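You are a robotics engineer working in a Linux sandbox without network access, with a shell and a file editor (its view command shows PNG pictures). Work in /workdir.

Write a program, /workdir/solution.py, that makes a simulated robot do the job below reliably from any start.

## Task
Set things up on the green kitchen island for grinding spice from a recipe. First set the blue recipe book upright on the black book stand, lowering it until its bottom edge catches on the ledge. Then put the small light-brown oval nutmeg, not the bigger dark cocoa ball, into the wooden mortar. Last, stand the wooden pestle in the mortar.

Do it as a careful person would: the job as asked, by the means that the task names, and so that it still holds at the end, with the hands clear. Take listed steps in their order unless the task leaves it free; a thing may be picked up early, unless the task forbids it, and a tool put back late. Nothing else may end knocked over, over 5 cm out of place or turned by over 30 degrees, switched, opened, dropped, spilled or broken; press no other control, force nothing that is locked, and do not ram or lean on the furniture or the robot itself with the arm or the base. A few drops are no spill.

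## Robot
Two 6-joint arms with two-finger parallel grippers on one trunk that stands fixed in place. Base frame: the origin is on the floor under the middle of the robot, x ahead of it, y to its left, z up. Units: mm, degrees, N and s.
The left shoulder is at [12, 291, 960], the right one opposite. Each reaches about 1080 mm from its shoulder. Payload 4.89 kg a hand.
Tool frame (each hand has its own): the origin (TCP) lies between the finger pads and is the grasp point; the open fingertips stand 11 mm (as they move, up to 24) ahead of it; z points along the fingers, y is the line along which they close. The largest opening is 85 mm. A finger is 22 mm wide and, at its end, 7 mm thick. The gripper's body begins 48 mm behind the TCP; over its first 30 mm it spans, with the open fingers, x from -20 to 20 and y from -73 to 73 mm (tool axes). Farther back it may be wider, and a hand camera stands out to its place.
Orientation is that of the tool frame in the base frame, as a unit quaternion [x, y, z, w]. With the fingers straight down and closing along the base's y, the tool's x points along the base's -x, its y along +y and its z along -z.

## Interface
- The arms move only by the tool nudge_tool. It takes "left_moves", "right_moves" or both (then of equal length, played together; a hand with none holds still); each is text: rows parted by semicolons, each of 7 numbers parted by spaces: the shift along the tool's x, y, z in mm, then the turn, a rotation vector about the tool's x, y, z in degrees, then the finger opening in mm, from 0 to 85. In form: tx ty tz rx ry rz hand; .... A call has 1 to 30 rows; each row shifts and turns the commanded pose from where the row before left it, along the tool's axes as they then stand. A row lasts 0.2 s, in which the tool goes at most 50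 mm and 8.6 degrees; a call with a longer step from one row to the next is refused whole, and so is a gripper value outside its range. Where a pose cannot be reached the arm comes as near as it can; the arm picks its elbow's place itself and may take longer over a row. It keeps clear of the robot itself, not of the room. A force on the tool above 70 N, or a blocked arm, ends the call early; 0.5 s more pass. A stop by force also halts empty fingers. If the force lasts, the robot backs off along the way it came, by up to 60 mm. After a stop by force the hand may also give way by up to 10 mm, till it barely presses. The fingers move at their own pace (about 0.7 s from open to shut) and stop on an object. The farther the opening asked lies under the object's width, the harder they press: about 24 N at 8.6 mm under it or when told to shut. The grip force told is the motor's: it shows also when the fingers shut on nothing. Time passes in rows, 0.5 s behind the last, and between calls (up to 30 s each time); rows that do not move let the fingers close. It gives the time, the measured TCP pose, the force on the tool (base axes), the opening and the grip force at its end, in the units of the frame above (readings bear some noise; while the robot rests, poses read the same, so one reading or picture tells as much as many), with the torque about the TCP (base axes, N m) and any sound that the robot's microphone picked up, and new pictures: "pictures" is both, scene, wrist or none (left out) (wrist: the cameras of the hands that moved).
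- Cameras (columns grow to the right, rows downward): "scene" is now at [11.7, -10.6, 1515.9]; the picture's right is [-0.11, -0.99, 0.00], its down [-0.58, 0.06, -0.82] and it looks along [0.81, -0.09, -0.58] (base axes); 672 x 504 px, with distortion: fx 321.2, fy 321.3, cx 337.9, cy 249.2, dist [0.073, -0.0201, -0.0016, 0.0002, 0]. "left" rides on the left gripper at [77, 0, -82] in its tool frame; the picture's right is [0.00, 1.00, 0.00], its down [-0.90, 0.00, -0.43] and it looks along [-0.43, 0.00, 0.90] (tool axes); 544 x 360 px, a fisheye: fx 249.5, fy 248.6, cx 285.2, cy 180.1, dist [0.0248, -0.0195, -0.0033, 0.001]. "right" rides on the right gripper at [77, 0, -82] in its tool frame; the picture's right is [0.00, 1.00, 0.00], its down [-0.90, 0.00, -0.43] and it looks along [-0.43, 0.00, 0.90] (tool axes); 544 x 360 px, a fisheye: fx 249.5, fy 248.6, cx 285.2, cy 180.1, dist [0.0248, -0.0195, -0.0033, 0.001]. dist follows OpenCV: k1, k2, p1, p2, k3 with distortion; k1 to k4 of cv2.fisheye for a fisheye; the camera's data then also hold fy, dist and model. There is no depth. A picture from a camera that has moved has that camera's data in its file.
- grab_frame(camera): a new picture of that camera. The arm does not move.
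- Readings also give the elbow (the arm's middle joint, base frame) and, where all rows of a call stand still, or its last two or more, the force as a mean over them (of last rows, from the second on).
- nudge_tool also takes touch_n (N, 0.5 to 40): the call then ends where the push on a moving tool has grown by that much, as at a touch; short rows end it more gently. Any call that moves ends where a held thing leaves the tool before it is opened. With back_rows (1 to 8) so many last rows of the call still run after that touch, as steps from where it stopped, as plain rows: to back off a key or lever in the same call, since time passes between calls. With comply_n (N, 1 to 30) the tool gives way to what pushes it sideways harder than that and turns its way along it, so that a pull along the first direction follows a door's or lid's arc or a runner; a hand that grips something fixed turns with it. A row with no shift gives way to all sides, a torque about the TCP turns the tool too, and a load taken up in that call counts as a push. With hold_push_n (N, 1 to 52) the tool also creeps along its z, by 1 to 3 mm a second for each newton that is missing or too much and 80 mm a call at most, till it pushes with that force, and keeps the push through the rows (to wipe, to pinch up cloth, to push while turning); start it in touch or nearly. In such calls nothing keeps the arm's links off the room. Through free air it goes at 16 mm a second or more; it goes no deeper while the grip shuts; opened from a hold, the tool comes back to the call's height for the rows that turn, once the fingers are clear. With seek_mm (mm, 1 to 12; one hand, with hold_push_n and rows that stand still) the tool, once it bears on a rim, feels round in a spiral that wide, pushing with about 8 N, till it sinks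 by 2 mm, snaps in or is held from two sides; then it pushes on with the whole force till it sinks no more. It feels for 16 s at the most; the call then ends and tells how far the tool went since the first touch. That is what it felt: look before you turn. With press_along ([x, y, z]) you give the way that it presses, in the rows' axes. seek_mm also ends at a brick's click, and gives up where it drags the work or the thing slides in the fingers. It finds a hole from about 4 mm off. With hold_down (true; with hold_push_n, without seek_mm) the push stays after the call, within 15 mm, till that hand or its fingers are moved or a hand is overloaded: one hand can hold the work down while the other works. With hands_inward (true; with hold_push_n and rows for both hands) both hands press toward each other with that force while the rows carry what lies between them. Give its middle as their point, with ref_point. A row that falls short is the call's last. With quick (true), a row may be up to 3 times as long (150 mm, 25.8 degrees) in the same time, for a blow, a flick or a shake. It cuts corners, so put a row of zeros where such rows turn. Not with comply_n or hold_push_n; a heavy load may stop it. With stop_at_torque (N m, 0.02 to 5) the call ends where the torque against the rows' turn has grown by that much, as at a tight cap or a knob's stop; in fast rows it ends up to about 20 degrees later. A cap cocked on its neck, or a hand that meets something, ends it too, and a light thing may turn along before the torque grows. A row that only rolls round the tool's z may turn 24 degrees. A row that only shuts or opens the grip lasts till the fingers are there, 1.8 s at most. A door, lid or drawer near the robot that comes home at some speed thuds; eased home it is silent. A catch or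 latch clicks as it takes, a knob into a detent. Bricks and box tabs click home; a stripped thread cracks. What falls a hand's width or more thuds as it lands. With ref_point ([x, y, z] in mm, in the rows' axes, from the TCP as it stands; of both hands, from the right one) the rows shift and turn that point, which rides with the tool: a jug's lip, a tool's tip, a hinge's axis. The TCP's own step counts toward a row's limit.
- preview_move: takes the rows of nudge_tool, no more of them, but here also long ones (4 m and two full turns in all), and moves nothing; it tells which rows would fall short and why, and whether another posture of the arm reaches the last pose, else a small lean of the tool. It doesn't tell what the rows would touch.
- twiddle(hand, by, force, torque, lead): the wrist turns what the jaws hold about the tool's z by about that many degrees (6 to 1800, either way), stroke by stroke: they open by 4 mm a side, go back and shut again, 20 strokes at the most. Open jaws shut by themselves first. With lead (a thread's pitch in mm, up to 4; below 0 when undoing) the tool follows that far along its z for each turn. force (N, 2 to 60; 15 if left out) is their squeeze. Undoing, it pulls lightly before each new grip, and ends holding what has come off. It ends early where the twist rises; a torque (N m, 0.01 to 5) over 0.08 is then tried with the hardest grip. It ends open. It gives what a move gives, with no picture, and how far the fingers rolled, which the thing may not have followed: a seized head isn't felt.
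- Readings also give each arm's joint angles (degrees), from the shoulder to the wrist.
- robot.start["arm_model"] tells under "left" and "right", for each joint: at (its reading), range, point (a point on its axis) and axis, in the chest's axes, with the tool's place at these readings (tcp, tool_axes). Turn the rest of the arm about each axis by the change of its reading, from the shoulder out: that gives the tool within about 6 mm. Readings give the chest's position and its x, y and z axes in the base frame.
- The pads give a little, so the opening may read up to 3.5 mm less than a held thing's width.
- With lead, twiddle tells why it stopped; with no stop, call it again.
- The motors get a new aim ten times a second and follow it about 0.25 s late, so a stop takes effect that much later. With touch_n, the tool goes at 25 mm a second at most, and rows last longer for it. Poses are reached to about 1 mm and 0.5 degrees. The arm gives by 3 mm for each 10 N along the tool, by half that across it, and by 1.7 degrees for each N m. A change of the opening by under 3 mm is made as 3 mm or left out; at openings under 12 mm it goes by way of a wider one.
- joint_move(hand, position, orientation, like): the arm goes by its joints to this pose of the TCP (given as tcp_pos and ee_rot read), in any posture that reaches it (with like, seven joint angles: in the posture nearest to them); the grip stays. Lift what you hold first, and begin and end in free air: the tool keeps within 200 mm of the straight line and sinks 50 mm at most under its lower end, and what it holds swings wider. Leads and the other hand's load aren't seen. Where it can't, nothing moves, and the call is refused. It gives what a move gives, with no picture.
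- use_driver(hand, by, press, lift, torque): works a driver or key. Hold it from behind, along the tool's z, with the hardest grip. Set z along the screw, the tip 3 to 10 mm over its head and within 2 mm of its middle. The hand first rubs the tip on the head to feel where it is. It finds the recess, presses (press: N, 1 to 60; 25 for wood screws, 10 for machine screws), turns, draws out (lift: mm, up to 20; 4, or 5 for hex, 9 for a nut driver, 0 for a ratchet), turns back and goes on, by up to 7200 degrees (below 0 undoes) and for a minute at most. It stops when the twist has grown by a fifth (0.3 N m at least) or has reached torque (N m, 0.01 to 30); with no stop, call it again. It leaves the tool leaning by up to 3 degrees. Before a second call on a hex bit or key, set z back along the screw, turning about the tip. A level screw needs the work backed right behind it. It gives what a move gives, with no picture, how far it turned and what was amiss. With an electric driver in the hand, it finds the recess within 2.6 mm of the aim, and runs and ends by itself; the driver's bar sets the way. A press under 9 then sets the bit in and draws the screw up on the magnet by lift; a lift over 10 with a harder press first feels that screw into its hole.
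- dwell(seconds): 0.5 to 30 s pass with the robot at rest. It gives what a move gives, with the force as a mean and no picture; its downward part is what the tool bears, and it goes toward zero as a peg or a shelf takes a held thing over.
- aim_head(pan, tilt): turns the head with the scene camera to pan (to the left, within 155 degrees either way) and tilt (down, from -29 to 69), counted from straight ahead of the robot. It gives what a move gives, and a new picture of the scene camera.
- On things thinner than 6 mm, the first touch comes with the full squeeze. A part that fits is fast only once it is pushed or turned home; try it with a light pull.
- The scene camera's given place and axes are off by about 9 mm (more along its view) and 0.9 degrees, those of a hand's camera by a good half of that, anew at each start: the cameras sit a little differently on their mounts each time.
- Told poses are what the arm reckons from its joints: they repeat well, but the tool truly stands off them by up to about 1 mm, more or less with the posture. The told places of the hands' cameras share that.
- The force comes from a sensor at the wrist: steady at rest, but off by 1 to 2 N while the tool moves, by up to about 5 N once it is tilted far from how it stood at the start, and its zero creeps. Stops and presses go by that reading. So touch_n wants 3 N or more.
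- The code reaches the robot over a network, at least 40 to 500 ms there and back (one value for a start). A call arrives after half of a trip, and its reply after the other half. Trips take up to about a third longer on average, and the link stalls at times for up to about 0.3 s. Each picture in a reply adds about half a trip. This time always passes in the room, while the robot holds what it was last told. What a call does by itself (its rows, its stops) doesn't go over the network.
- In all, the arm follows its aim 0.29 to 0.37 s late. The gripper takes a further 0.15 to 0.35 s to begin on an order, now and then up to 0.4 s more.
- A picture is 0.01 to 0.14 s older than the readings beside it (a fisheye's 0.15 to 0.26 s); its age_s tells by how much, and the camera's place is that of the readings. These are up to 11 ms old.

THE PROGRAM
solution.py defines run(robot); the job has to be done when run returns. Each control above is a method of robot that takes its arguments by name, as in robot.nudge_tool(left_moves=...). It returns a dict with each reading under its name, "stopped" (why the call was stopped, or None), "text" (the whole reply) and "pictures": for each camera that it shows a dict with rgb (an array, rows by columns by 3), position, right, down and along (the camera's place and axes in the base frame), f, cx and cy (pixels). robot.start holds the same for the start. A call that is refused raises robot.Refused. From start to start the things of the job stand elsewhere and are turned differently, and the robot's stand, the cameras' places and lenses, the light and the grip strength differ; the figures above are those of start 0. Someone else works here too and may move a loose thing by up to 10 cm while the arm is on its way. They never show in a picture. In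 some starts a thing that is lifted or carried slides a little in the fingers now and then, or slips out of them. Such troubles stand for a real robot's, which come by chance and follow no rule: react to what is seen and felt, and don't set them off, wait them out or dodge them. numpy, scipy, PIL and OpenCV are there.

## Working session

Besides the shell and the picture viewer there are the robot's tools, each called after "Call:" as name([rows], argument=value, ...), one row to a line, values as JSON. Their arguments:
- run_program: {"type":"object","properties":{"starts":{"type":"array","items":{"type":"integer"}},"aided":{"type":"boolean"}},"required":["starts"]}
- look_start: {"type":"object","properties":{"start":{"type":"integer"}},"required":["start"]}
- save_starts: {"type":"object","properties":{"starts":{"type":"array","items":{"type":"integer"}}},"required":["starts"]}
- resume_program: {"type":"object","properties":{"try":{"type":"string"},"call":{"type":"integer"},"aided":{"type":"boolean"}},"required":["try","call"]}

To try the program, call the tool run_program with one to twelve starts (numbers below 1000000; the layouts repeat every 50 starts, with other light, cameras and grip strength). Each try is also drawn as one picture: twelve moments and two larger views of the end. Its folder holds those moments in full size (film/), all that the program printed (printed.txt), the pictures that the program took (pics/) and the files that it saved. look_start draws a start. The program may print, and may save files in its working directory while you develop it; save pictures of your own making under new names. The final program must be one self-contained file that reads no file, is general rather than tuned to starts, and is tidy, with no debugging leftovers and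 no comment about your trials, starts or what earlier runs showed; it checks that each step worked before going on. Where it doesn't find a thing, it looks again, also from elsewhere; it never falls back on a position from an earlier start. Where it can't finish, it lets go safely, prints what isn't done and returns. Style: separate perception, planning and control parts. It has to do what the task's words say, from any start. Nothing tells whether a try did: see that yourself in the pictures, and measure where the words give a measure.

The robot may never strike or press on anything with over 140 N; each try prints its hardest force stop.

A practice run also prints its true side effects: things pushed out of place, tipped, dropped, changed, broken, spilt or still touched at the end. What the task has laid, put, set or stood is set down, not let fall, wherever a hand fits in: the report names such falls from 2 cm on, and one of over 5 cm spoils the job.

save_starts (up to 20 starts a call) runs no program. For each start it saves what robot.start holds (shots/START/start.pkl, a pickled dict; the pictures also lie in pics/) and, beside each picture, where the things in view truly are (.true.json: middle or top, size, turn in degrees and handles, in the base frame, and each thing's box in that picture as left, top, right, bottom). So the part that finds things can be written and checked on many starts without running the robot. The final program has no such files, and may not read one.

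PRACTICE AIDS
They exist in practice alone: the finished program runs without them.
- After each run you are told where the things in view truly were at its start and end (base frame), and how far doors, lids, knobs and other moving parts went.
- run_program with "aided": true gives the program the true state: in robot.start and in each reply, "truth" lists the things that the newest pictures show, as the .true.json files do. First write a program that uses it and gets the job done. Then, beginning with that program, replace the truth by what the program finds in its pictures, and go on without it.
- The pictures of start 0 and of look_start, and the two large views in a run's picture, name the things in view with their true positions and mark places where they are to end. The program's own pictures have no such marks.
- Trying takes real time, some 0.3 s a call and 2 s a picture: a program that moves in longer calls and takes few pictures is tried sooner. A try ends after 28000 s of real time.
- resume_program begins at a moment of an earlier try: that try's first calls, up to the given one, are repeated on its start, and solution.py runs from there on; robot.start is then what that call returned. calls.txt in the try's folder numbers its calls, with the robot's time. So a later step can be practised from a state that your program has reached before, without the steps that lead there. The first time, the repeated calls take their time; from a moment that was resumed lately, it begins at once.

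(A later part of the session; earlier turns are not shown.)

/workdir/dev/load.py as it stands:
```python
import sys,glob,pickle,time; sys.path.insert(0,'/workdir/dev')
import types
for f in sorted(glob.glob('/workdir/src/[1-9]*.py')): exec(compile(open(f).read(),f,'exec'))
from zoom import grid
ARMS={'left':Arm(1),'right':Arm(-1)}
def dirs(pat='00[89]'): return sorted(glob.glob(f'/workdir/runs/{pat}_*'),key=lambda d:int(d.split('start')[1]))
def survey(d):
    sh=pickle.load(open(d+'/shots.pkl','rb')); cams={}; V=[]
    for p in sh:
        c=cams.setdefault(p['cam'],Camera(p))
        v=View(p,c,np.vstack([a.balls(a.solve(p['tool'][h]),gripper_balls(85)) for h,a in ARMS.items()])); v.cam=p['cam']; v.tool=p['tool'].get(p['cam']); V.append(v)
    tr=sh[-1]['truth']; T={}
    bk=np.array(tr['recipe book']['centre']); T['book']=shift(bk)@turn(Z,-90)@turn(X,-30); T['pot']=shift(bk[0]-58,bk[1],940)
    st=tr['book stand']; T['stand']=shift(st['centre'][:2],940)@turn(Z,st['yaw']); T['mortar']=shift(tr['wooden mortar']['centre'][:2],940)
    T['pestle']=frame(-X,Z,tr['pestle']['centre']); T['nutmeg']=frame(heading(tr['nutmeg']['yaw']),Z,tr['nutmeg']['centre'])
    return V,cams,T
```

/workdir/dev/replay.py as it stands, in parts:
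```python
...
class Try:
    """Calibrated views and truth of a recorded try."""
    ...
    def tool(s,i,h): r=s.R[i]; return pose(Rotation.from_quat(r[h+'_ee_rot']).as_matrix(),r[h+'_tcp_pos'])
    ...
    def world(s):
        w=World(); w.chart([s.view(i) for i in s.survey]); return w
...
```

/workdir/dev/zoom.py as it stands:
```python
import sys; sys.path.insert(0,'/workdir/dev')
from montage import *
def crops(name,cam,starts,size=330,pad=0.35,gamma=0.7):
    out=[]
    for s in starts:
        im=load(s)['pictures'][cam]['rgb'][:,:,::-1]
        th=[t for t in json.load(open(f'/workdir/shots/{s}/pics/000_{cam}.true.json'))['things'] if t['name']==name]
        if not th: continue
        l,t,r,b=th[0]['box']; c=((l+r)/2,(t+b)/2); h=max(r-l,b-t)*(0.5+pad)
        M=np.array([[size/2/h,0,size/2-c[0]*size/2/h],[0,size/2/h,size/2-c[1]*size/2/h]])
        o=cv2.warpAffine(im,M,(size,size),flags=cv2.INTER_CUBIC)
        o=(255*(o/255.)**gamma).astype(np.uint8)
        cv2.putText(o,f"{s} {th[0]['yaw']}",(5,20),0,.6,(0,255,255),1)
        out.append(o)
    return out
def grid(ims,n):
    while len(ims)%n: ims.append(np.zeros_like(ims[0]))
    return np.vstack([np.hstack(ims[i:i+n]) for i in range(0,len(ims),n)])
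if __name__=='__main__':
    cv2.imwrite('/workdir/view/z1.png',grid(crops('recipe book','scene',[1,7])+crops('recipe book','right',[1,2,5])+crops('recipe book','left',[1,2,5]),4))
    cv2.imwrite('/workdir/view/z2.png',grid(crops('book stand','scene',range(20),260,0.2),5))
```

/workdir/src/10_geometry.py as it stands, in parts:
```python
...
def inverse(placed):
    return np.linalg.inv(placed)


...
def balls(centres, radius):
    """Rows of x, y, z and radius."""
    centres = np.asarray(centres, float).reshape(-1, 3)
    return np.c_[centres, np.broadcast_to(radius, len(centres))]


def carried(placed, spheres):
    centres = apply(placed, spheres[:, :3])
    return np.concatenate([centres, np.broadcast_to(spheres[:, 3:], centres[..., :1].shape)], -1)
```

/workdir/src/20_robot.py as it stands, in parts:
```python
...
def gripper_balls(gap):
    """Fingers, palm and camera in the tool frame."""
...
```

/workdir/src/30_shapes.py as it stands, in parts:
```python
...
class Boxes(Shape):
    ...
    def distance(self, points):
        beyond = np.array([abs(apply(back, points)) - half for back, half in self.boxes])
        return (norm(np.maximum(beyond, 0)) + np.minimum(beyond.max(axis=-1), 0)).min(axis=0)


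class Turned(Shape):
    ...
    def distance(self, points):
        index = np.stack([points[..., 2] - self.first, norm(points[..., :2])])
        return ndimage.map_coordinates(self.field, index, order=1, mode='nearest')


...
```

```bash
cd /workdir; cat dev/lg.sh; ls runs; dev/lg.sh 016_start10 90 140; echo; dev/lg.sh 016_start12 90 140
```

```text
#!/bin/bash
# lg.sh RUN [from] [to]: log without the move lines
awk -v a=${2:-0} -v b=${3:-9999} '($1+0>=a && $1+0<=b) || /^      /' /workdir/runs/$1/log.txt | grep -v "^ *[0-9]* *[0-9]*     [lr] [0-9T]* \[" | { [ ${2:-0} -gt 0 ] && grep -v "^      " || cat; } | sed 's/ true\[[^]]*\]//; s/  */ /g; s/recipe //; s/book stand/stand/' | uniq | cut -c1-150
003_start8
004_start18
004_start2
004_start30
004_start4
004_start5
005_start14
005_start15
006_start15
007_start10
007_start14
007_start15
007_start18
008_start0
008_start1
008_start10
008_start11
008_start2
008_start3
008_start4
008_start5
008_start6
008_start7
008_start8
008_start9
009_start12
009_start13
009_start14
009_start15
009_start16
009_start17
009_start18
009_start19
009_start20
009_start21
009_start23
009_start24
010_start0
010_start2
011_start0
012_start2
013_start10
014_start0
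014_start10
014_start5
015_start1
015_start15
015_start3
015_start4
015_start6
015_start7
016_start0
016_start10
016_start11
016_start12
016_start13
016_start14
016_start17
016_start18
016_start2
016_start5
016_start8
016_start9
 91 250 locate mortar v2 True [0.56/158 s0.56/158] err[0 1 0] yaw41.0 tilt0 up0 pep14/68.3
 91 250 goal at[-10 -18 51] up102
 95 260 locate mortar v2 True [0.46/97 s0.46/97] err[-1 1 0] yaw41.0 tilt0 up0 pep23/258.7
 99 266 locate nutmeg v2 True [0.43/38 s0.45/43 0.33/29] err[1 3 3] yaw56.0 tilt43 up102 pep21/258.4
 99 266 PICK_UP pestle
 99 266 grasp left cost14 gap50 at[ 9 -2 24] z[-0.85 0.15 -0.5 ] phi-60 s1
104 280 locate pestle v2 True [0.77/141] err[0 0 0] yaw-180.0 tilt9 up90 pep21/206.7
107 289 PRINT Trying again: the pestle slipped out of the fingers.
109 289 locate pestle v2 True [0.39/73 s0.63/90 0.22/26] err[-1 0 0] yaw-178.0 tilt41 up90 pep21/165.3
109 289 PICK_UP pestle
109 289 grasp left cost12 gap50 at[ 9 -2 24] z[-0.85 0.15 -0.5 ] phi-60 s1
114 297 locate pestle v2 True [0.76/135] err[-1 1 0] yaw-178.0 tilt45 up90 pep21/132.3
117 306 SET_DOWN pestle
117 306 goal at[ 11 19 135] up0
122 325 locate mortar v2 True [0.83/132] err[1 2 0] yaw41.0 tilt0 up0 pep16/141.0
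122 325 follow [0.22/45 0.34/43 0.35/39] [-0.1 -0.4 -3.1 0.2 3.5 0.1] err[-2 1 3] yaw-139.0 tilt102
122 325 goal at[ 11 19 135] up0
125 332 locate mortar v2 True [0.79/110] err[2 2 0] yaw41.0 tilt0 up0 pep16/112.8
125 332 follow [0.42/53 0.63/53] [-4.9 0. 4.9 -0. 0.9 -0. ] err[ 1 1 -3] yaw159.0 tilt91
125 332 goal at[ 11 19 135] up0
129 340 locate mortar v2 True [0.74/112] err[2 2 0] yaw41.0 tilt0 up0 pep16/90.2
129 340 follow [0.54/33 0.54/33 0.54/33] [-0.6 0.1 0.2 0. -0. 0. ] err[ 1 2 -3] yaw40.0 tilt89
133 346 locate pestle v2 True [0.53/59 s0.37/154 0.59/61] err[ 4 3 -5] yaw-4.0 tilt90 up2 pep16/72.2

 91 241 locate mortar v2 True [0.79/126] err[ 1 -1 0] yaw-92.0 tilt0 up0 pep22/59.5
 91 241 goal at[ 0 21 51] up78
 95 249 locate mortar v2 True [0.68/95] err[ 1 -2 0] yaw-92.0 tilt0 up0 pep22/47.6
 99 254 locate nutmeg v2 True [0.51/82 s0.31/54 0.50/73] err[ 0 -1 3] yaw-87.0 tilt14 up78 pep27/71.3
 99 254 PICK_UP pestle
 99 254 grasp left cost23 gap50 at[ 8 -1 43] z[-0.7 0.12 -0.71] phi-45 s1
105 274 locate pestle v2 True [0.76/143] err[ 0 -1 -1] yaw-180.0 tilt9 up90 pep26/62.2
108 284 PRINT Trying again: the pestle slipped out of the fingers.
110 284 locate pestle v2 True [0.45/40 s0.52/80 0.29/44] err[-24 -11 28] yaw-178.0 tilt27 up91 pep25/55.4
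110 284 PICK_UP pestle
110 284 grasp left cost11 gap50 at[ 6 0 38] z[-0.87 0. -0.5 ] phi-60 s1
115 294 locate pestle v2 True [0.29/124 s0.70/130 0.27/50] err[-2 0 0] yaw-178.0 tilt27 up90 pep23/47.3
115 294 PICK_UP pestle
115 294 grasp left cost22 gap50 at[ 9 -2 60] z[-0.85 0.15 -0.5 ] phi-60 s1
119 300 locate pestle v2 True [0.72/128] err[-1 0 0] yaw-178.0 tilt27 up90 pep23/39.8
122 309 SET_DOWN pestle
122 309 goal at[ 8 -21 135] up0
129 334 locate mortar v2 True [0.79/123] err[ 1 -3 0] yaw-92.0 tilt0 up0 pep23/31.9
129 334 follow [0.08/82 0.65/60] [-0.9 0. -1.4 0. 14.1 0. ] err[1 1 2] yaw157.0 tilt83
129 334 goal at[ 8 -21 135] up0
132 339 locate mortar v2 True [0.79/116] err[ 1 -3 0] yaw-92.0 tilt0 up0 pep23/25.5
132 339 follow [0.29/49 0.61/55 0.61/55] [-0.9 0. 2. -0. -5. 0. ] err[ 1 -1 0] yaw12.0 tilt86
132 339 goal at[ 8 -21 135] up0
135 342 locate mortar v2 True [0.80/109] err[ 1 -3 0] yaw-92.0 tilt0 up0 pep23/20.4
135 342 follow [0.58/59 0.57/59 0.57/59] [-0.3 0.1 -0. -0. 0.1 0. ] err[1 0 0] yaw-22.0 tilt90
135 342 goal at[ 8 -21 135] up0
139 351 locate mortar v2 True [0.78/113] err[ 2 -3 0] yaw-92.0 tilt0 up0 pep23/16.3
139 351 follow [0.41/35 0.46/40 0.47/40] [1.5 0.1 2.4 0. 0.4 0. ] err[7 1 0] yaw3.0 tilt88
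```

```bash
cd /workdir; dev/lg.sh 016_start0 30 260
```

```text
 31 87 locate book v2 True [0.67/171] err[ 3 1 -1] yaw-90.0 tilt12 up28
 34 98 SET_DOWN book
 34 98 goal at[ 0 -22 122] up12
 39 118 locate stand v2 True [0.60/143 s0.60/143] err[ 1 -1 0] yaw-101.0 tilt0 up0
 39 118 follow [0.13/157 0.69/133] [-12.4 0.5 5.3 -0. 11.4 -0.7] err[ 1 0 -1] yaw-102.0 tilt15
 39 118 PASS_OVER book
 39 118 pass left cost69 gap40 at[-44 0 50] z[ 0.97 0. -0.26] phi75 s-1
 45 140 follow [0.65/156 0.78/155] [-0.9 0.6 0.8 -0.6 4.3 -0.6] err[3 1 1] yaw-91.0 tilt18
 45 140 pass left cost69 gap40 at[-44 0 50] z[ 0.97 0. -0.26] phi75 s-1
 47 148 follow [0.74/250 0.74/249] [-0.3 0.1 0. 0.9 0.1 -0.5] err[3 2 0] yaw-91.0 tilt18
 52 166 SET_DOWN book
 52 166 goal at[-15 -7 122] up14
 56 174 locate stand v2 True [0.64/123] err[ 0 -1 0] yaw-101.0 tilt0 up0
 56 174 follow [0.43/179 0.68/186] [-2.6 -0.4 4.2 0.2 -5.3 0.7] err[ 1 -1 0] yaw-94.0 tilt12
 56 174 PASS_OVER book
 56 174 pass right cost18 gap40 at[62 0 73] z[-0.97 0. -0.26] phi-75 s1
 60 188 follow [0.82/157 0.82/157] [-0.2 -0.4 0.1 0.3 -0.1 0.1] err[ 1 -1 1] yaw-119.0 tilt17
 60 188 pass right cost18 gap40 at[62 0 73] z[-0.97 0. -0.26] phi-75 s1
 63 198 follow [0.85/271 0.84/271] [ 0.1 0.2 -0.1 -0.1 0. -0.1] err[ 1 -1 1] yaw-119.0 tilt17
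 68 217 SET_DOWN book
 68 217 goal at[ 0 -22 122] up12
 72 226 locate stand v2 True [0.69/87] err[-1 -3 0] yaw-101.0 tilt0 up0
 72 226 follow [0.71/168 0.79/173] [ 0.1 0.4 2.7 -0. 0.3 -0.5] err[1 2 0] yaw-103.0 tilt11
 72 226 goal at[ 0 -22 122] up12
 75 231 locate stand v2 True [0.68/126] err[2 2 0] yaw-101.0 tilt0 up0
 75 231 follow [0.75/192 0.76/193] [-0.5 0.5 0.9 0.2 0.2 -0.2] err[ 3 3 -1] yaw-100.0 tilt5
 75 231 goal at[ 0 -22 122] up12
 79 237 locate stand v2 True [0.41/99 s0.39/99] err[-1 2 0] yaw-101.0 tilt0 up0
 79 237 follow [0.68/171 0.68/170] [ 0.1 -0.1 -0.1 0.1 0.1 -0.2] err[2 3 0] yaw-101.0 tilt5
 83 245 locate book v2 True [0.40/312 s0.77/307 0.76/307] err[1 3 0] yaw-102.0 tilt7 up24
 83 245 PICK_UP nutmeg
 83 245 grasp left cost14 gap46 at[16 0 0] z[-1. 0. 0.] phi-90 s1
 88 259 locate nutmeg v2 True [0.75/85] err[2 0 0] yaw120.0 tilt0 up90 pep14/6.1
 93 273 SET_DOWN nutmeg
 93 273 goal at[ 11 -18 51] up102
 97 282 locate mortar v2 True [0.73/134] err[1 0 0] yaw107.0 tilt0 up0 pep-10/48.0
 97 282 goal at[ 0 -21 51] up102
100 288 locate mortar v2 True [0.77/138] err[ 0 -1 0] yaw107.0 tilt0 up0 pep-6/93.6
100 288 goal at[ 0 -21 51] up102
104 297 locate mortar v2 True [0.71/85] err[ 0 -1 0] yaw107.0 tilt0 up0 pep-13/429.5
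108 303 locate nutmeg v2 False [0.25/71 s0.53/90 0.36/68] err[2 0 1] yaw68.0 tilt13 up102 pep-13/429.5
110 309 locate nutmeg v3 True [0.42/114 s0.53/90 0.46/102] err[2 1 3] yaw66.0 tilt14 up100 pep-11/382.6
110 309 PICK_UP pestle
110 309 grasp left cost9 gap50 at[10 0 24] z[-0.87 0. -0.5 ] phi-60 s1
115 319 locate pestle v2 True [0.74/145] err[ 0 1 -1] yaw-180.0 tilt9 up91 pep-11/308.0
118 330 SET_DOWN pestle
118 330 goal at[ -4 22 135] up0
123 345 locate mortar v2 True [0.66/141] err[ 3 -2 0] yaw107.0 tilt0 up0 pep-11/246.4
123 345 follow [0.61/84 0.59/95 0.60/94] [-0.6 -0.5 -0.5 0.2 -0.5 0.2] err[1 1 0] yaw-148.0 tilt60
123 345 goal at[ -4 22 135] up0
126 354 locate mortar v2 True [0.66/108] err[ 4 -2 0] yaw107.0 tilt0 up0 pep-11/197.1
126 354 follow [0.57/60 0.61/59 0.62/59] [ 0.7 -0.1 2.2 0.1 0.1 0.1] err[ 2 -1 -1] yaw-147.0 tilt90
126 354 goal at[ -4 22 135] up0
130 364 locate mortar v2 True [0.66/122] err[ 4 -3 0] yaw107.0 tilt0 up0 pep-11/157.7
130 364 follow [0.45/37 0.58/36 0.57/36] [-2.1 -0. 2.6 -0. -0.1 -0. ] err[ 3 -3 -4] yaw-134.0 tilt90
134 372 locate pestle v2 True [0.58/59 s0.32/100 0.51/62] err[ 1 -4 -4] yaw55.0 tilt90 up2 pep-11/126.2
```

```bash
cd /workdir; awk '$1>=104 && $1<=118' runs/016_start10/log.txt | cut -c1-260; echo; awk '$1>=104 && $1<=112' runs/016_start12/log.txt | cut -c1-260; cat runs/016_start12/printed.txt | tail -20; cat dev/replay.py
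```

```text
104   280   locate pestle v2 True [0.77/141] err[0 0 0] true[759 414 961] yaw-180.0 tilt9 up90 pep21/206.7
105   285     l 23T [735 412 970] g50.0/49.9 0.1N F[0.0, 0.2, 0.9] 
106   287     l 1 [735 413 970] g0.00/27.6 21.7N F[-0.2, 0.8, 1.0] 
107   289     l 7 [ 729  413 1000] g0.00/0.0 12.2N F[-1.5, -0.1, 9.0] 
107   289 PRINT Trying again: the pestle slipped out of the fingers.
109   289   locate pestle v2 True [0.39/73 s0.63/90 0.22/26] err[-1  0  0] true[752 421 961] yaw-178.0 tilt41 up90 pep21/165.3
109   289 PICK_UP pestle
109   289   grasp left cost12 gap50 at[ 9 -2 24] z[-0.85  0.15 -0.5 ] phi-60 s1
110   293     l 1 [ 729  413 1000] g50.0/49.6 0.0N F[-0.5, 0.1, 0.2] 
111   295     l 6 [ 684  401 1042] g50.0/49.6 0.0N F[-0.6, 0.2, 0.5] 
112   297     r 5 [ 704  115 1192] g40.0/40.9 0.0N F[0.8, 0.3, -1.9] 
114   297   locate pestle v2 True [0.76/135] err[-1  1  0] true[752 422 961] yaw-178.0 tilt45 up90 pep21/132.3
115   303     l 23T [728 420 970] g50.0/49.6 0.1N F[-0.2, 0.1, 0.5] 
116   304     l 1 [728 420 970] g0.00/27.6 22.0N F[-0.3, 0.5, 0.6] 
117   306     l 7 [722 420 995] g0.00/27.6 21.3N F[-0.1, 0.3, -2.1] 
117   306 SET_DOWN pestle
117   306   goal at[ 11  19 135] up0
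118   313     l 30 [ 722  383 1030] g0.00/27.6 21.4N F[0.4, 0.6, -2.7] 

105   274   locate pestle v2 True [0.76/143] err[ 0 -1 -1] true[859 414 961] yaw-180.0 tilt9 up90 pep26/62.2
106   280     l 23T [816 412 968] g50.0/50.0 0.1N F[-1.3, -0.3, 4.2] 
107   282     l 1 [816 412 968] g0.00/27.2 25.0N F[-1.3, -0.1, 4.9] 
108   284     l 7 [810 411 997] g0.00/0.0 15.3N F[-1.6, -0.8, 9.6] 
108   284 PRINT Trying again: the pestle slipped out of the fingers.
110   284   locate pestle v2 True [0.45/40 s0.52/80 0.29/44] err[-24 -11  28] true[853 419 961] yaw-178.0 tilt27 up91 pep25/55.4
110   284 PICK_UP pestle
110   284   grasp left cost11 gap50 at[ 6  0 38] z[-0.87  0.   -0.5 ] phi-60 s1
111   288     l 1 [810 411 997] g50.0/50.4 0.0N F[-1.0, 0.3, 4.1] 
112   291     l 12 [ 745  405 1069] g50.0/50.4 0.0N F[-1.0, -0.2, 3.1] 
108 Trying again: the pestle slipped out of the fingers.
t375 calls148 real853 cpu51
"""Offline helpers for recorded tries."""
from load import *
exec(open('/workdir/dev/tail.py').read())
class End(BaseException): pass
def unpack(r):
    r=dict(r); r['pictures']={k:dict(p,rgb=cv2.imdecode(p['rgb'],1)) for k,p in r['pictures'].items()}; return r
def record(d): return pickle.load(open(f'/workdir/runs/{d}/rec.pkl','rb'))
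class Try:
    """Calibrated views and truth of a recorded try."""
    def __init__(s,d):
        s.C=record(d); s.R=[]; s.truths=[]; r={}; tr={}
        for n,kw,x in s.C:
            r={**r,**x}; s.R.append(r); tr={**tr,**{t['name']:t for t in x.get('truth') or []}}; s.truths.append(tr)
        s.cams={h:Camera(s.C[0][2]['pictures'][h]) for h in ARMS}
        s.shots=[i for i,(n,kw,x) in enumerate(s.C) if n=='grab_frame']; s.survey=s.shots[:2*len(SURVEY)]
        for h in ARMS:
            I=[i for i in s.survey if s.C[i][1]['camera']==h]; V=[s.view(i) for i in I]; learn_table_colour(V); calibrate(V,s.tool(I[-1],h))
    def tool(s,i,h): r=s.R[i]; return pose(Rotation.from_quat(r[h+'_ee_rot']).as_matrix(),r[h+'_tcp_pos'])
    def view(s,i):
        h=s.C[i][1]['camera']; r=s.R[i]
        body=np.vstack([a.balls(np.delete(r[k+'_joint angles'],2),gripper_balls(r[k+'_finger_gap'])) for k,a in ARMS.items()])
        return View(unpack(s.C[i][2])['pictures'][h],s.cams[h],body)
    def world(s):
        w=World(); w.chart([s.view(i) for i in s.survey]); return w
def overlay(v,things,w,label='',sc=.88):
    im=np.ascontiguousarray((255*(v.rgb[:,:,::-1]/255)**.7).astype(np.uint8)); im[v.uncovered<.5]=im[v.uncovered<.5]*[1,.7,1]
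    im=cv2.resize(im,None,fx=sc,fy=sc,interpolation=cv2.INTER_AREA)
    for t in things:
        P,O,Cn=visible_outline(t.shape,t.placed,v,w.known(t,w.nutmeg))
        if not len(P): continue
        n,f,c=trace(v,P,O,lambda at:colour_match(v,Cn,at),2.5); g=c*ramp(abs(f),2,1)
        for p,k in zip(v.project(P),g): cv2.circle(im,tuple(((p+.5)*sc).astype(int)),1,(0,int(255*k),int(255*(1-k))),-1)
        label+=f' {g.mean():.2f}'
    cv2.putText(im,label,(5,20),0,.6,(0,255,255),2); return im
def show(ims,n=3): cv2.imwrite('/workdir/view/a.png',grid(ims,n))
def true_world(T,i,w):
    """Puts the things of w where the truth has them at call i (book and pestle by fitting from a rough pose)."""
    tr=T.truths[i]; s=tr['book stand']; w.stand.placed=shift(s['centre'][:2],940)@turn(Z,s['yaw']); w.mortar.placed=shift(tr['wooden mortar']['centre'][:2],940)
    b=tr['recipe book']
    if norm(np.subtract(b['centre'],s['centre']))<80:
        w.book.placed=shift(b['centre'])@turn(Z,b['yaw'])@turn(X,-(18+b['tilt']*(1 if b['centre'][2]<1062 else -1)))
    p=tr['pestle']
    if abs(p['centre'][2]-1075)<3: w.pestle.placed=shift(p['centre'])
    n=tr['nutmeg']; w.nutmeg.placed=frame(heading(n['yaw']),Z,n['centre'])
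```

```bash
cd /workdir; awk '$1>=25 && $1<=42' runs/016_start17/log.txt | cut -c1-220; echo; awk '$1>=25 && $1<=42' runs/015_start7/log.txt | cut -c1-220; echo; awk '$1>=25 && $1<=70' runs/016_start13/log.txt | cut -c1-220
```

```text
 26    57     l 19 [ 400  449 1351] g85.0/85.2 0.0N F[0.4, -0.1, 0.2] 
 26    57 chart 0.88/501 0.73/761 0.85/361 0.71/921 0.86/391 0.90/252
 26    57 PICK_UP recipe book
 26    57   grasp left cost48 gap26 at[-62   0  84] z[ 0.87  0.   -0.5 ] phi60 s1
 27    73     l 1 [ 400  449 1351] g26.0/26.4 0.0N F[0.3, -0.3, -0.2] 
 28    78     l 23 [ 698 -152 1158] g26.0/26.4 0.1N F[1.2, 1.2, -0.4] 
 29    82     r 11 [ 587 -391 1203] g85.0/85.2 0.0N F[0.5, 1.3, -0.4] 
 31    82   locate recipe book v2 True [0.59/197 s0.59/197] err[ 0 -1  0] true[ 638 -290 1048] yaw-90.0 tilt12 up28
 32    91     l 23T [ 683 -217 1128] g26.0/26.4 0.1N F[1.2, 0.9, 0.6] stopped in row 22 (left hand): the force on the tool changed by as much as was asked; the commanded pose now lies on the row's line, as far along as t
 33    94     l 12 [ 702 -151 1160] g26.0/26.4 0.1N F[1.1, 1.5, -0.8] 
 33    94 PRINT Trying again: the fingers met something on their way to the recipe book.
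 35    94   locate recipe book v2 True [0.59/199 s0.60/199] err[ 1 -1 -1] true[ 638 -290 1048] yaw-90.0 tilt12 up29
 35    94 PICK_UP recipe book
 35    94   grasp left cost48 gap40 at[-46   0 102] z[ 0.87  0.   -0.5 ] phi60 s1
 36   100     l 1 [ 702 -151 1160] g40.0/40.4 0.0N F[1.2, 1.1, -0.5] 
 37   102     l 5 [ 711 -167 1176] g40.0/40.4 0.0N F[1.2, 1.5, -0.5] 
 38   104     r 7 [ 559 -347 1211] g85.0/85.2 0.1N F[0.5, 1.3, -0.5] 
 40   104   locate recipe book v2 True [0.54/211 s0.60/186] err[ 1 -1 -1] true[ 638 -290 1048] yaw-90.0 tilt12 up29
 41   113     l 24T [ 689 -246 1137] g40.0/40.4 0.0N F[1.4, 1.2, -0.7] 
 42   115     l 1 [ 688 -246 1137] g0.00/16.1 23.9N F[1.2, 1.5, 0.0] 

 26    55     l 19 [ 399  450 1350] g85.0/85.2 0.1N F[0.6, 0.2, -0.5] 
 26    55 chart 0.77/498 0.37/656 0.80/352 0.71/920 0.85/335 0.86/257
 26    55 PICK_UP recipe book
 26    55   grasp right cost60 gap40 at[46  0 94] z[-0.87  0.   -0.5 ] phi-60 s-1
 27    71     r 1 [ 400 -450 1349] g40.0/40.4 0.0N F[0.2, 0.0, 0.2] 
 28    76     r 19 [ 756 -415 1169] g40.0/40.4 0.0N F[1.8, -2.0, 5.6] 
 29    82     l 25 [ 572 -215 1178] g85.0/85.2 0.2N F[1.7, 1.5, -2.6] 
 31    82   locate recipe book v2 True [0.68/187] err[ 3  1 -3] true[ 688 -290 1048] yaw-90.0 tilt12 up30
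 32    88     r 24T [ 737 -339 1131] g40.0/40.4 0.1N F[2.0, -1.8, 5.8] stopped in row 24 (right hand): the force on the tool changed by as much as was asked; the commanded pose now lies on the row's line, as far along as
 33    92     r 13 [ 754 -414 1167] g40.0/40.4 0.2N F[2.1, -1.9, 5.3] 
 33    92 PRINT Trying again: the fingers met something on their way to the recipe book.
 35    92   locate recipe book v2 True [0.71/150] err[ 3  0 -3] true[ 688 -290 1048] yaw-90.0 tilt12 up30
 35    92 PICK_UP recipe book
 35    92   grasp right cost63 gap26 at[46  0 94] z[-0.87  0.   -0.5 ] phi-60 s-1
 36    94     r 1 [ 756 -413 1167] g26.0/25.6 0.0N F[2.1, -2.0, 5.5] 
 37    96     r 5 [ 756 -414 1168] g26.0/25.6 0.3N F[2.2, -2.0, 5.3] 
 38    98     l 5 [ 575 -214 1175] g85.0/85.2 0.1N F[1.1, 1.1, -2.3] 
 40    98   locate recipe book v2 True [0.72/174] err[ 0  0 -2] true[ 688 -290 1048] yaw-90.0 tilt12 up29
 40    98 PICK_UP recipe book
 40    98   grasp left cost80 gap26 at[-46   0  94] z[ 0.87  0.   -0.5 ] phi60 s-1
 41   101     l 1 [ 575 -214 1175] g26.0/26.0 0.2N F[0.9, 0.8, -2.2] 
 42   108     l 30 [ 739 -152 1172] g26.0/26.0 0.1N F[-4.1, 3.6, 3.1] 

 26    59     l 19 [ 399  449 1350] g85.0/85.2 0.0N F[-0.2, 0.0, -0.5] 
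 26    59 chart 0.88/519 0.81/762 0.87/326 0.79/759 0.86/371 0.78/222
 26    59 PICK_UP recipe book
 26    59   grasp right cost60 gap26 at[62  0 94] z[-0.87  0.   -0.5 ] phi-60 s-1
 27    75     r 1 [ 399 -450 1349] g26.0/26.4 0.0N F[0.1, -0.2, -0.3] 
 28    80     r 20 [ 706 -531 1169] g26.0/26.4 0.2N F[-2.6, -0.9, 1.0] 
 29    87     l 27 [ 546 -302 1188] g85.0/85.2 0.1N F[-0.2, -0.2, 1.0] 
 31    87   locate recipe book v2 True [0.68/199] err[ 2  2 -1] true[ 638 -390 1048] yaw-90.0 tilt12 up29
 32    94     r 24T [ 686 -450 1129] g26.0/26.4 0.1N F[-2.2, -1.5, 1.1] 
 33    96     r 1 [ 684 -450 1130] g0.00/16.0 38.9N F[-5.5, -1.9, 2.7] 
 34    98     r 7 [ 679 -450 1154] g0.00/16.0 39.1N F[-2.7, -1.4, -2.4] 
 34    98 SET_DOWN recipe book
 34    98   goal at[  0 -22 122] up12
 35   105     l 27 [ 399  450 1352] g85.0/85.2 0.0N F[-0.4, 0.0, 0.1] 
 36   113     r 30 [ 656 -250 1384] g0.00/16.0 39.1N F[-0.2, -1.3, -2.4] 
 37   118     r 17 [ 743  -69 1307] g0.00/16.0 38.8N F[-0.3, -2.1, -0.6] 
 38   123     l 14 [ 664  263 1327] g85.0/85.2 0.1N F[-1.3, 1.7, -0.2] 
 40   123   locate book stand v2 True [0.54/97 s0.53/97] err[2 4 0] true[ 798  -31 1041] yaw-161.0 tilt0 up0
 40   123   follow [0.18/185 0.82/183] [ 1.2 -0.5  6.   0.4  9.9 -0.3] err[3 0 1] true[ 786  -25 1206] yaw-159.0 tilt6
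 40   123 PASS_OVER recipe book
 40   123   pass left cost29 gap40 at[-24   0  94] z[-0.71  0.   -0.71] phi-45 s1
 41   133     r 19 [ 486   73 1228] g0.00/16.0 38.5N F[-1.5, -2.3, -1.3] 
 42   135     l 1 [ 664  263 1327] g40.0/40.0 0.0N F[-1.2, 1.6, -0.1] 
 43   139     l 11 [ 428  226 1268] g40.0/40.0 0.0N F[-0.3, 0.7, 0.4] 
 45   139   follow [0.76/154 0.76/154] [ 0.2  0.1  0.2  0.4  0.1 -0.3] err[3 2 1] true[ 517  129 1129] yaw-120.0 tilt17
 45   139   pass left cost28 gap40 at[-24   0  94] z[-0.71  0.   -0.71] phi-45 s1
 46   147     l 27 [ 500   97 1287] g40.0/40.0 0.0N F[1.3, -3.1, 1.4] 
 47   147   follow [0.74/200 0.74/200] [ 0.1 -0.3  0.1  0.4  0.1  0.4] err[3 1 1] true[ 518  129 1129] yaw-120.0 tilt17
 48   149     l 24T [ 504  103 1283] g40.0/40.0 0.1N F[3.3, -1.0, 2.2] stopped in row 5 (left hand): the force on the tool changed by as much as was asked (hand on the other arm); the commanded pose now lies on the row's
 49   151     l 4 [ 500   95 1287] g40.0/40.0 0.1N F[0.8, -2.4, 2.6] 
 49   151 PRINT Trying again: the fingers met something on their way to the recipe book.
 49   151 SET_DOWN recipe book
 49   151 PASS_OVER recipe book
 49   151   pass left cost24 gap40 at[-24   0  94] z[-0.71  0.   -0.71] phi-45 s1
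 50   161     l 27 [ 400  450 1352] g40.0/40.0 0.1N F[0.4, 0.0, -0.1] 
 51   163     r 5 [ 486   71 1227] g0.00/16.0 39.0N F[-1.5, -2.0, -1.7] 
 52   167     l 13 [ 429  224 1268] g40.0/40.0 0.0N F[-0.5, 0.7, 0.3] 
 54   167   follow [0.76/155 0.75/155] [-0.3  0.2  0.1  0.   0.1 -0.1] err[3 2 1] true[ 517  128 1129] yaw-120.0 tilt17
 54   167   pass left cost28 gap40 at[-24   0  94] z[-0.71  0.   -0.71] phi-45 s1
 55   175     l 27 [ 500   95 1288] g40.0/40.0 0.0N F[1.5, -3.2, 1.4] 
 56   175   follow [0.74/200 0.75/199] [ 0.3 -0.1 -0.   0.1  0.1  0.2] err[4 2 1] true[ 517  128 1129] yaw-120.0 tilt17
 57   177     l 24T [ 502  100 1284] g40.0/40.0 0.0N F[1.8, -3.4, 1.2] stopped in row 4 (left hand): the force on the tool changed by as much as was asked (hand on the other arm); the commanded pose now lies on the row's
 58   179     l 3 [ 500   95 1287] g40.0/40.0 0.1N F[1.8, -3.6, 1.4] 
 58   179 PRINT Trying again: the fingers met something on their way to the recipe book.
 58   179 SET_DOWN recipe book
 58   179 PASS_OVER recipe book
 58   179   pass left cost24 gap40 at[-24   0  94] z[-0.71  0.   -0.71] phi-45 s1
 59   188     l 25 [ 398  449 1352] g40.0/40.0 0.2N F[0.7, -0.8, -0.4] 
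 60   190     r 5 [ 486   72 1228] g0.00/16.0 39.5N F[-1.3, -2.5, -1.6] 
 61   194     l 13 [ 428  224 1268] g40.0/40.0 0.2N F[-0.1, 0.4, 0.6] 
 63   194   follow [0.76/154 0.75/156] [-0.3  0.   0.2 -0.   0.  -0.2] err[4 1 1] true[ 516  129 1129] yaw-119.0 tilt18
 63   194   pass left cost28 gap40 at[-24   0  94] z[-0.71  0.   -0.71] phi-45 s1
 64   202     l 30 [ 500   96 1288] g40.0/40.0 0.0N F[2.0, -3.5, 1.7] 
 65   202   follow [0.75/200 0.76/197] [ 0.2 -0.1  0.1 -0.   0.1  0.1] err[4 2 1] true[ 517  128 1129] yaw-119.0 tilt18
 66   205     l 23T [ 502  101 1283] g40.0/40.0 0.0N F[1.8, -2.8, 2.1] stopped in row 4 (left hand): the force on the tool changed by as much as was asked (hand on the other arm); the commanded pose now lies on the row's
 67   206     l 3 [ 500   95 1287] g40.0/40.0 0.1N F[1.8, -3.3, 0.9] 
 67   206 PRINT Trying again: the fingers met something on their way to the recipe book.
 67   206 SET_DOWN recipe book
 67   206 PASS_OVER recipe book
 67   206   pass left cost24 gap40 at[-24   0  94] z[-0.71  0.   -0.71] phi-45 s1
 68   215     l 26 [ 399  449 1350] g40.0/40.0 0.1N F[0.2, 0.0, 0.1] 
 69   217     r 5 [ 486   71 1228] g0.00/16.0 38.7N F[-1.1, -2.2, -1.9] 
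 70   221     l 12 [ 428  225 1267] g40.0/40.0 0.1N F[-0.2, 0.6, 0.3] 
```

```bash
cd /workdir; cat dev/t14.py; cat dev/load.py; cat dev/t7.py; cat dev/sub.py
```

```text
from replay import *
cand=[]
for d in ('016_start13','016_start12','016_start9','015_start4','016_start2'):
    T=Try(d)
    for i in T.shots:
        h=T.C[i][1]['camera']; o='left' if h=='right' else 'right'; O=T.tool(i,o); eye=apply(T.tool(i,h),CAMERA[:3,3]); e=apply(inverse(O),eye)-[0,0,-150]
        c=apply(inverse(T.tool(i,h)@CAMERA),apply(O,[-30,0,-170]))
        if angle(c,Z)<45 and norm(e)<520: cand.append((min(angle(e,Y),angle(e,-Y))+norm(e)/30,d,i,o,'y',T)); cand.append((angle(e,-X)+norm(e)/30,d,i,o,'x',T))
ims=[]
for ax,n in (('y',6),('x',2)):
  last=None
  for c,d,i,o,_,T in sorted([c for c in cand if c[4]==ax],key=lambda c:c[0]):
    if last is not None and abs(c-last)<1: continue
    last=c; v=T.view(i); O=T.tool(i,o); r=T.R[i]
    g=lattice(np.arange(-350,40,1.),np.arange(-160,160,1.))
    P=np.dstack([g[...,1],0*g[...,0],g[...,0]]) if ax=='y' else np.dstack([-50+0*g[...,0],g[...,1],g[...,0]])
    px=v.project(apply(O,P)); im=pick(v.rgb,px)[:,:,::-1]; im=np.ascontiguousarray((255*(im/255)**.55).astype(np.uint8))
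    for x in range(-150,151,50): cv2.line(im,(x+160,0),(x+160,390),(0,200,0) if x else (0,0,255),1)
    for z in range(-300,1,50): cv2.line(im,(0,z+350),(320,z+350),(0,200,0),1)
    cv2.putText(im,f'{d[4:]} {i} {o[0]} {ax} {c:.0f}',(5,20),0,.5,(0,255,255),2); ims.append(im); n-=1
    if not n: break
show(ims,4)
import sys,glob,pickle,time; sys.path.insert(0,'/workdir/dev')
import types
for f in sorted(glob.glob('/workdir/src/[1-9]*.py')): exec(compile(open(f).read(),f,'exec'))
from zoom import grid
ARMS={'left':Arm(1),'right':Arm(-1)}
def dirs(pat='00[89]'): return sorted(glob.glob(f'/workdir/runs/{pat}_*'),key=lambda d:int(d.split('start')[1]))
def survey(d):
    sh=pickle.load(open(d+'/shots.pkl','rb')); cams={}; V=[]
    for p in sh:
        c=cams.setdefault(p['cam'],Camera(p))
        v=View(p,c,np.vstack([a.balls(a.solve(p['tool'][h]),gripper_balls(85)) for h,a in ARMS.items()])); v.cam=p['cam']; v.tool=p['tool'].get(p['cam']); V.append(v)
    tr=sh[-1]['truth']; T={}
    bk=np.array(tr['recipe book']['centre']); T['book']=shift(bk)@turn(Z,-90)@turn(X,-30); T['pot']=shift(bk[0]-58,bk[1],940)
    st=tr['book stand']; T['stand']=shift(st['centre'][:2],940)@turn(Z,st['yaw']); T['mortar']=shift(tr['wooden mortar']['centre'][:2],940)
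    T['pestle']=frame(-X,Z,tr['pestle']['centre']); T['nutmeg']=frame(heading(tr['nutmeg']['yaw']),Z,tr['nutmeg']['centre'])
    return V,cams,T
from load import *
np.set_printoptions(suppress=True,linewidth=170,precision=1)
class H:
    def __init__(s,n):
        s.name=n; s.arm=ARMS[n]; s.posture=s.arm.solve(frame(-Z,-X,[400,450*s.arm.side,1350])); s.load=None; s.hold=None; s.gap=85
    def riding(s):
        b=gripper_balls(s.gap); return b if s.load is None else np.vstack([b,carried(s.hold,s.load.shape.cover)])
    def balls(s): return s.arm.balls(s.posture,s.riding())
def world(d):
    w=World(); w.peppercorns=heading(37*int(d.split('start')[1])); D=pickle.load(open(d+'/world.pkl','rb')); w.clutter.full=D['full']; w.clutter.top=D['top']
    for t,p in zip(w.things,D['placed']): t.placed=p
    return w
def gdesc(g): z=g[:3,2]; return f"phi{math.degrees(math.atan2(z[0],-z[2])):.0f} a{g[0,3]:.0f} d{115-g[2,3]:.0f} s{g[1,1]:.0f}"
if __name__=='__main__':
  for d in dirs():
    s=int(d.split('start')[1])
    if len(sys.argv)>1 and s not in eval(sys.argv[1]): continue
    w=world(d); P=Planner(w); out=f'{s:2d}'
    for E in (BookErrand,NutmegErrand,PestleErrand):
        e=E(w); hs=[H('left'),H('right')]; t=time.time(); other=lambda h:hs[h is hs[0]]
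        try:
            g=P.choose_grasp(hs,e); h=g.hand; out+=f' | {h.name[0]} {g.cost:.0f} g{g.gap} '+(gdesc(g.grasp) if E is BookErrand else '')
            h.gap=g.gap; P.route(h,h.arm.solve(e.thing.placed@g.grasp@shift(0,0,-STANDOFF)),other(h).balls())
            h.load=e.thing; h.hold=inverse(g.grasp); h.gap=e.narrow+5; h.posture=h.arm.solve(shift(0,0,25)@e.thing.placed@g.grasp)
            for k in range(3):
                try: goal=P.choose_goal(h,e); G=e.goals(); c=(P.goal_costs(h,e,inverse(h.hold),G.poses)[0]+G.costs).min(); break
                except NoWay:
                    if not e.can_pass: raise
                q,g=P.choose_pass(h,other(h),e); P.route(h,q,other(h).balls(),e.swing); T=h.arm.tool(q)@h.hold; out+=f' pass {g.cost:.0f} '+gdesc(g.grasp)
                h.load=None; h.posture=H(h.name).posture; h=g.hand; h.load=e.thing; h.hold=inverse(g.grasp); h.gap=15; h.posture=h.arm.solve(T@g.grasp)
            q=h.arm.solve(goal@shift(e.hover)@inverse(h.hold)); r=P.route(h,q,other(h).balls(),e.swing); e.thing.placed=goal
            out+=f' ->{c:.0f} L{len(r)}/{sum(len(x) for x,_ in r)*4} sl{min([x.min() for _,x in r]+[99]):.0f} t{time.time()-t:.0f}'
        except Trouble as x: out+=f' !!{x}'; e.thing.placed=e.goals().poses[0]
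    print(out,flush=True)
def sub(f,a,b,n=1):
    import glob
    f=glob.glob(f'/workdir/src/{f}*')[0] if f[:2].isdigit() else '/workdir/'+f
    s=open(f).read(); assert s.count(a)>=1,(f,a); assert n==0 or s.count(a)==n,(f,a,s.count(a)); open(f,'w').write(s.replace(a,b))
def between(f,a,b,new):
    import glob
    f=glob.glob(f'/workdir/src/{f}*')[0]; s=open(f).read(); i=s.index(a); j=s.index(b,i+1) if b else len(s); open(f,'w').write(s[:i]+new+s[j:])
```

```bash
cd /workdir/dev; cat > t15.py <<'E'
from replay import *
np.set_printoptions(suppress=True,linewidth=170,precision=1)
for d,i,h in (('016_start17',32,'left'),('015_start7',32,'right'),('016_start13',32,'right')):
    T=Try(d); w=T.world(); O=T.tool(i,h); r=T.R[i]
    print(d,r['stopped'],r[h+'_wrist_force'],r[h+'_torque'],T.R[i-1][h+'_wrist_force'],T.R[i-1][h+'_torque'])
    print('  truth before/after',T.truths[i-1]['recipe book']['centre'],T.truths[i+3]['recipe book']['centre'], [k for k in T.truths[i]])
    B=np.vstack([gripper_balls(r[h+'_finger_gap']),balls([(-42,0,-92),(-42,0,-110)],17)])
    S=carried(O,B)
    for t in (w.book,w.pot):
        dd=t.distance(S[:,:3],200)-S[:,3]; k=np.argsort(dd)[:4]; print('  ',t.name,[(B[j].round(0).tolist(),round(dd[j],1)) for j in k])
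    print('  tool in book',(inverse(w.book.placed)@O).round(2)[:3].tolist())
    A=ARMS[h].balls(np.delete(r[h+'_joint angles'],2),B)[:34]
    for t in w.things:
        dd=t.distance(A[:,:3],200)-A[:,3]; print('   arm',t.name,dd.min().round(),dd.argmin(),end=';')
    print(w.clutter.distance(A[:,:3]).min())
E
python t15.py
```

```text
016_start17 stopped in row 22 (left hand): the force on the tool changed by as much as was asked; the commanded pose now lies on the row's line, as far along as the tool got [1.2, 0.9, 0.6] [-0.14, 0.23, -0.04] [1.0, 1.6, -0.7] [-0.17, 0.2, 0.01]
  truth before/after [638.0, -290.0, 1048.0] [638.0, -290.0, 1048.0] ['recipe book', 'book stand', 'nutmeg', 'wooden mortar', 'pestle', 'soup pot', 'oval dish', 'bunch of keys', 'cocoa ball', 'lid', 'red peas storage jar', 'corn storage jar', 'water jug', 'swizzle paddle', 'orange half']
   recipe book [([8.0, -17.0, 20.0, 4.0], np.float64(4.3)), ([8.0, -17.0, 13.0, 4.0], np.float64(4.3)), ([8.0, -17.0, 5.0, 4.0], np.float64(4.3)), ([8.0, -17.0, -2.0, 4.0], np.float64(4.3))]
   pot [([8.0, 17.0, 20.0, 4.0], np.float64(1.3)), ([8.0, 17.0, 13.0, 4.0], np.float64(4.5)), ([0.0, 17.0, 20.0, 4.0], np.float64(7.0)), ([8.0, 17.0, 5.0, 4.0], np.float64(8.7))]
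  tool in book [[-0.5, 0.01, 0.87, -74.21], [0.02, 1.0, 0.0, 0.51], [-0.87, 0.01, -0.5, 92.24]]
   arm mortar 53.0 21;   arm book stand 84.0 33;   arm pot 100.0 30;   arm recipe book 115.0 30;   arm pestle 136.0 8;   arm nutmeg 136.0 8;187.7857275308291
015_start7 stopped in row 24 (right hand): the force on the tool changed by as much as was asked; the commanded pose now lies on the row's line, as far along as the tool got [2.0, -1.8, 5.8] [-0.69, -0.15, 0.27] [2.3, -2.0, 5.9] [-0.66, -0.14, 0.32]
  truth before/after [688.0, -290.0, 1048.0] [688.0, -290.0, 1048.0] ['recipe book', 'book stand', 'nutmeg', 'wooden mortar', 'pestle', 'soup pot', 'oval dish', 'bunch of keys', 'cocoa ball', 'lid', 'red peas storage jar', 'corn storage jar', 'water jug', 'swizzle paddle']
   recipe book [([12.0, 24.0, -36.0, 8.0], np.float64(7.6)), ([-8.0, 24.0, 19.0, 4.0], np.float64(8.8)), ([-8.0, 24.0, 11.0, 4.0], np.float64(8.9)), ([0.0, 24.0, 19.0, 4.0], np.float64(9.0))]
   pot [([8.0, -24.0, 19.0, 4.0], np.float64(1.2)), ([8.0, -24.0, 11.0, 4.0], np.float64(4.5)), ([0.0, -24.0, 19.0, 4.0], np.float64(6.7)), ([8.0, -24.0, 4.0, 4.0], np.float64(8.0))]
  tool in book [[0.49, -0.03, -0.87, 47.64], [-0.03, -1.0, 0.02, 2.57], [-0.87, 0.01, -0.49, 95.84]]
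   arm mortar 136.0 8;   arm book stand 136.0 8;   arm pot 81.0 32;   arm recipe book 92.0 30;   arm pestle 136.0 8;   arm nutmeg 136.0 8;106.9437318157372
016_start13 None [-2.2, -1.5, 1.1] [-0.03, -0.1, -0.3] [-2.4, -1.3, 0.8] [-0.01, -0.11, -0.34]
  truth before/after [638.0, -390.0, 1048.0] [635.0, -391.0, 1071.0] ['recipe book', 'book stand', 'nutmeg', 'wooden mortar', 'pestle', 'soup pot', 'oval dish', 'bunch of keys', 'lid', 'cocoa ball', 'red peas storage jar', 'corn storage jar', 'water jug', 'swizzle paddle', 'orange half']
   recipe book [([8.0, 17.0, 20.0, 4.0], np.float64(3.3)), ([0.0, 17.0, 20.0, 4.0], np.float64(3.3)), ([-8.0, 17.0, 20.0, 4.0], np.float64(3.3)), ([8.0, 17.0, 13.0, 4.0], np.float64(3.3))]
   pot [([8.0, -17.0, 20.0, 4.0], np.float64(3.5)), ([8.0, -17.0, 13.0, 4.0], np.float64(5.5)), ([0.0, -17.0, 20.0, 4.0], np.float64(8.1)), ([8.0, -17.0, 5.0, 4.0], np.float64(8.8))]
  tool in book [[0.5, -0.01, -0.87, 59.11], [0.0, -1.0, 0.01, 1.47], [-0.87, -0.0, -0.5, 94.3]]
   arm mortar 136.0 8;   arm book stand 136.0 8;   arm pot 56.0 8;   arm recipe book 101.0 30;   arm pestle 136.0 8;   arm nutmeg 136.0 8;104.37771831756538
```

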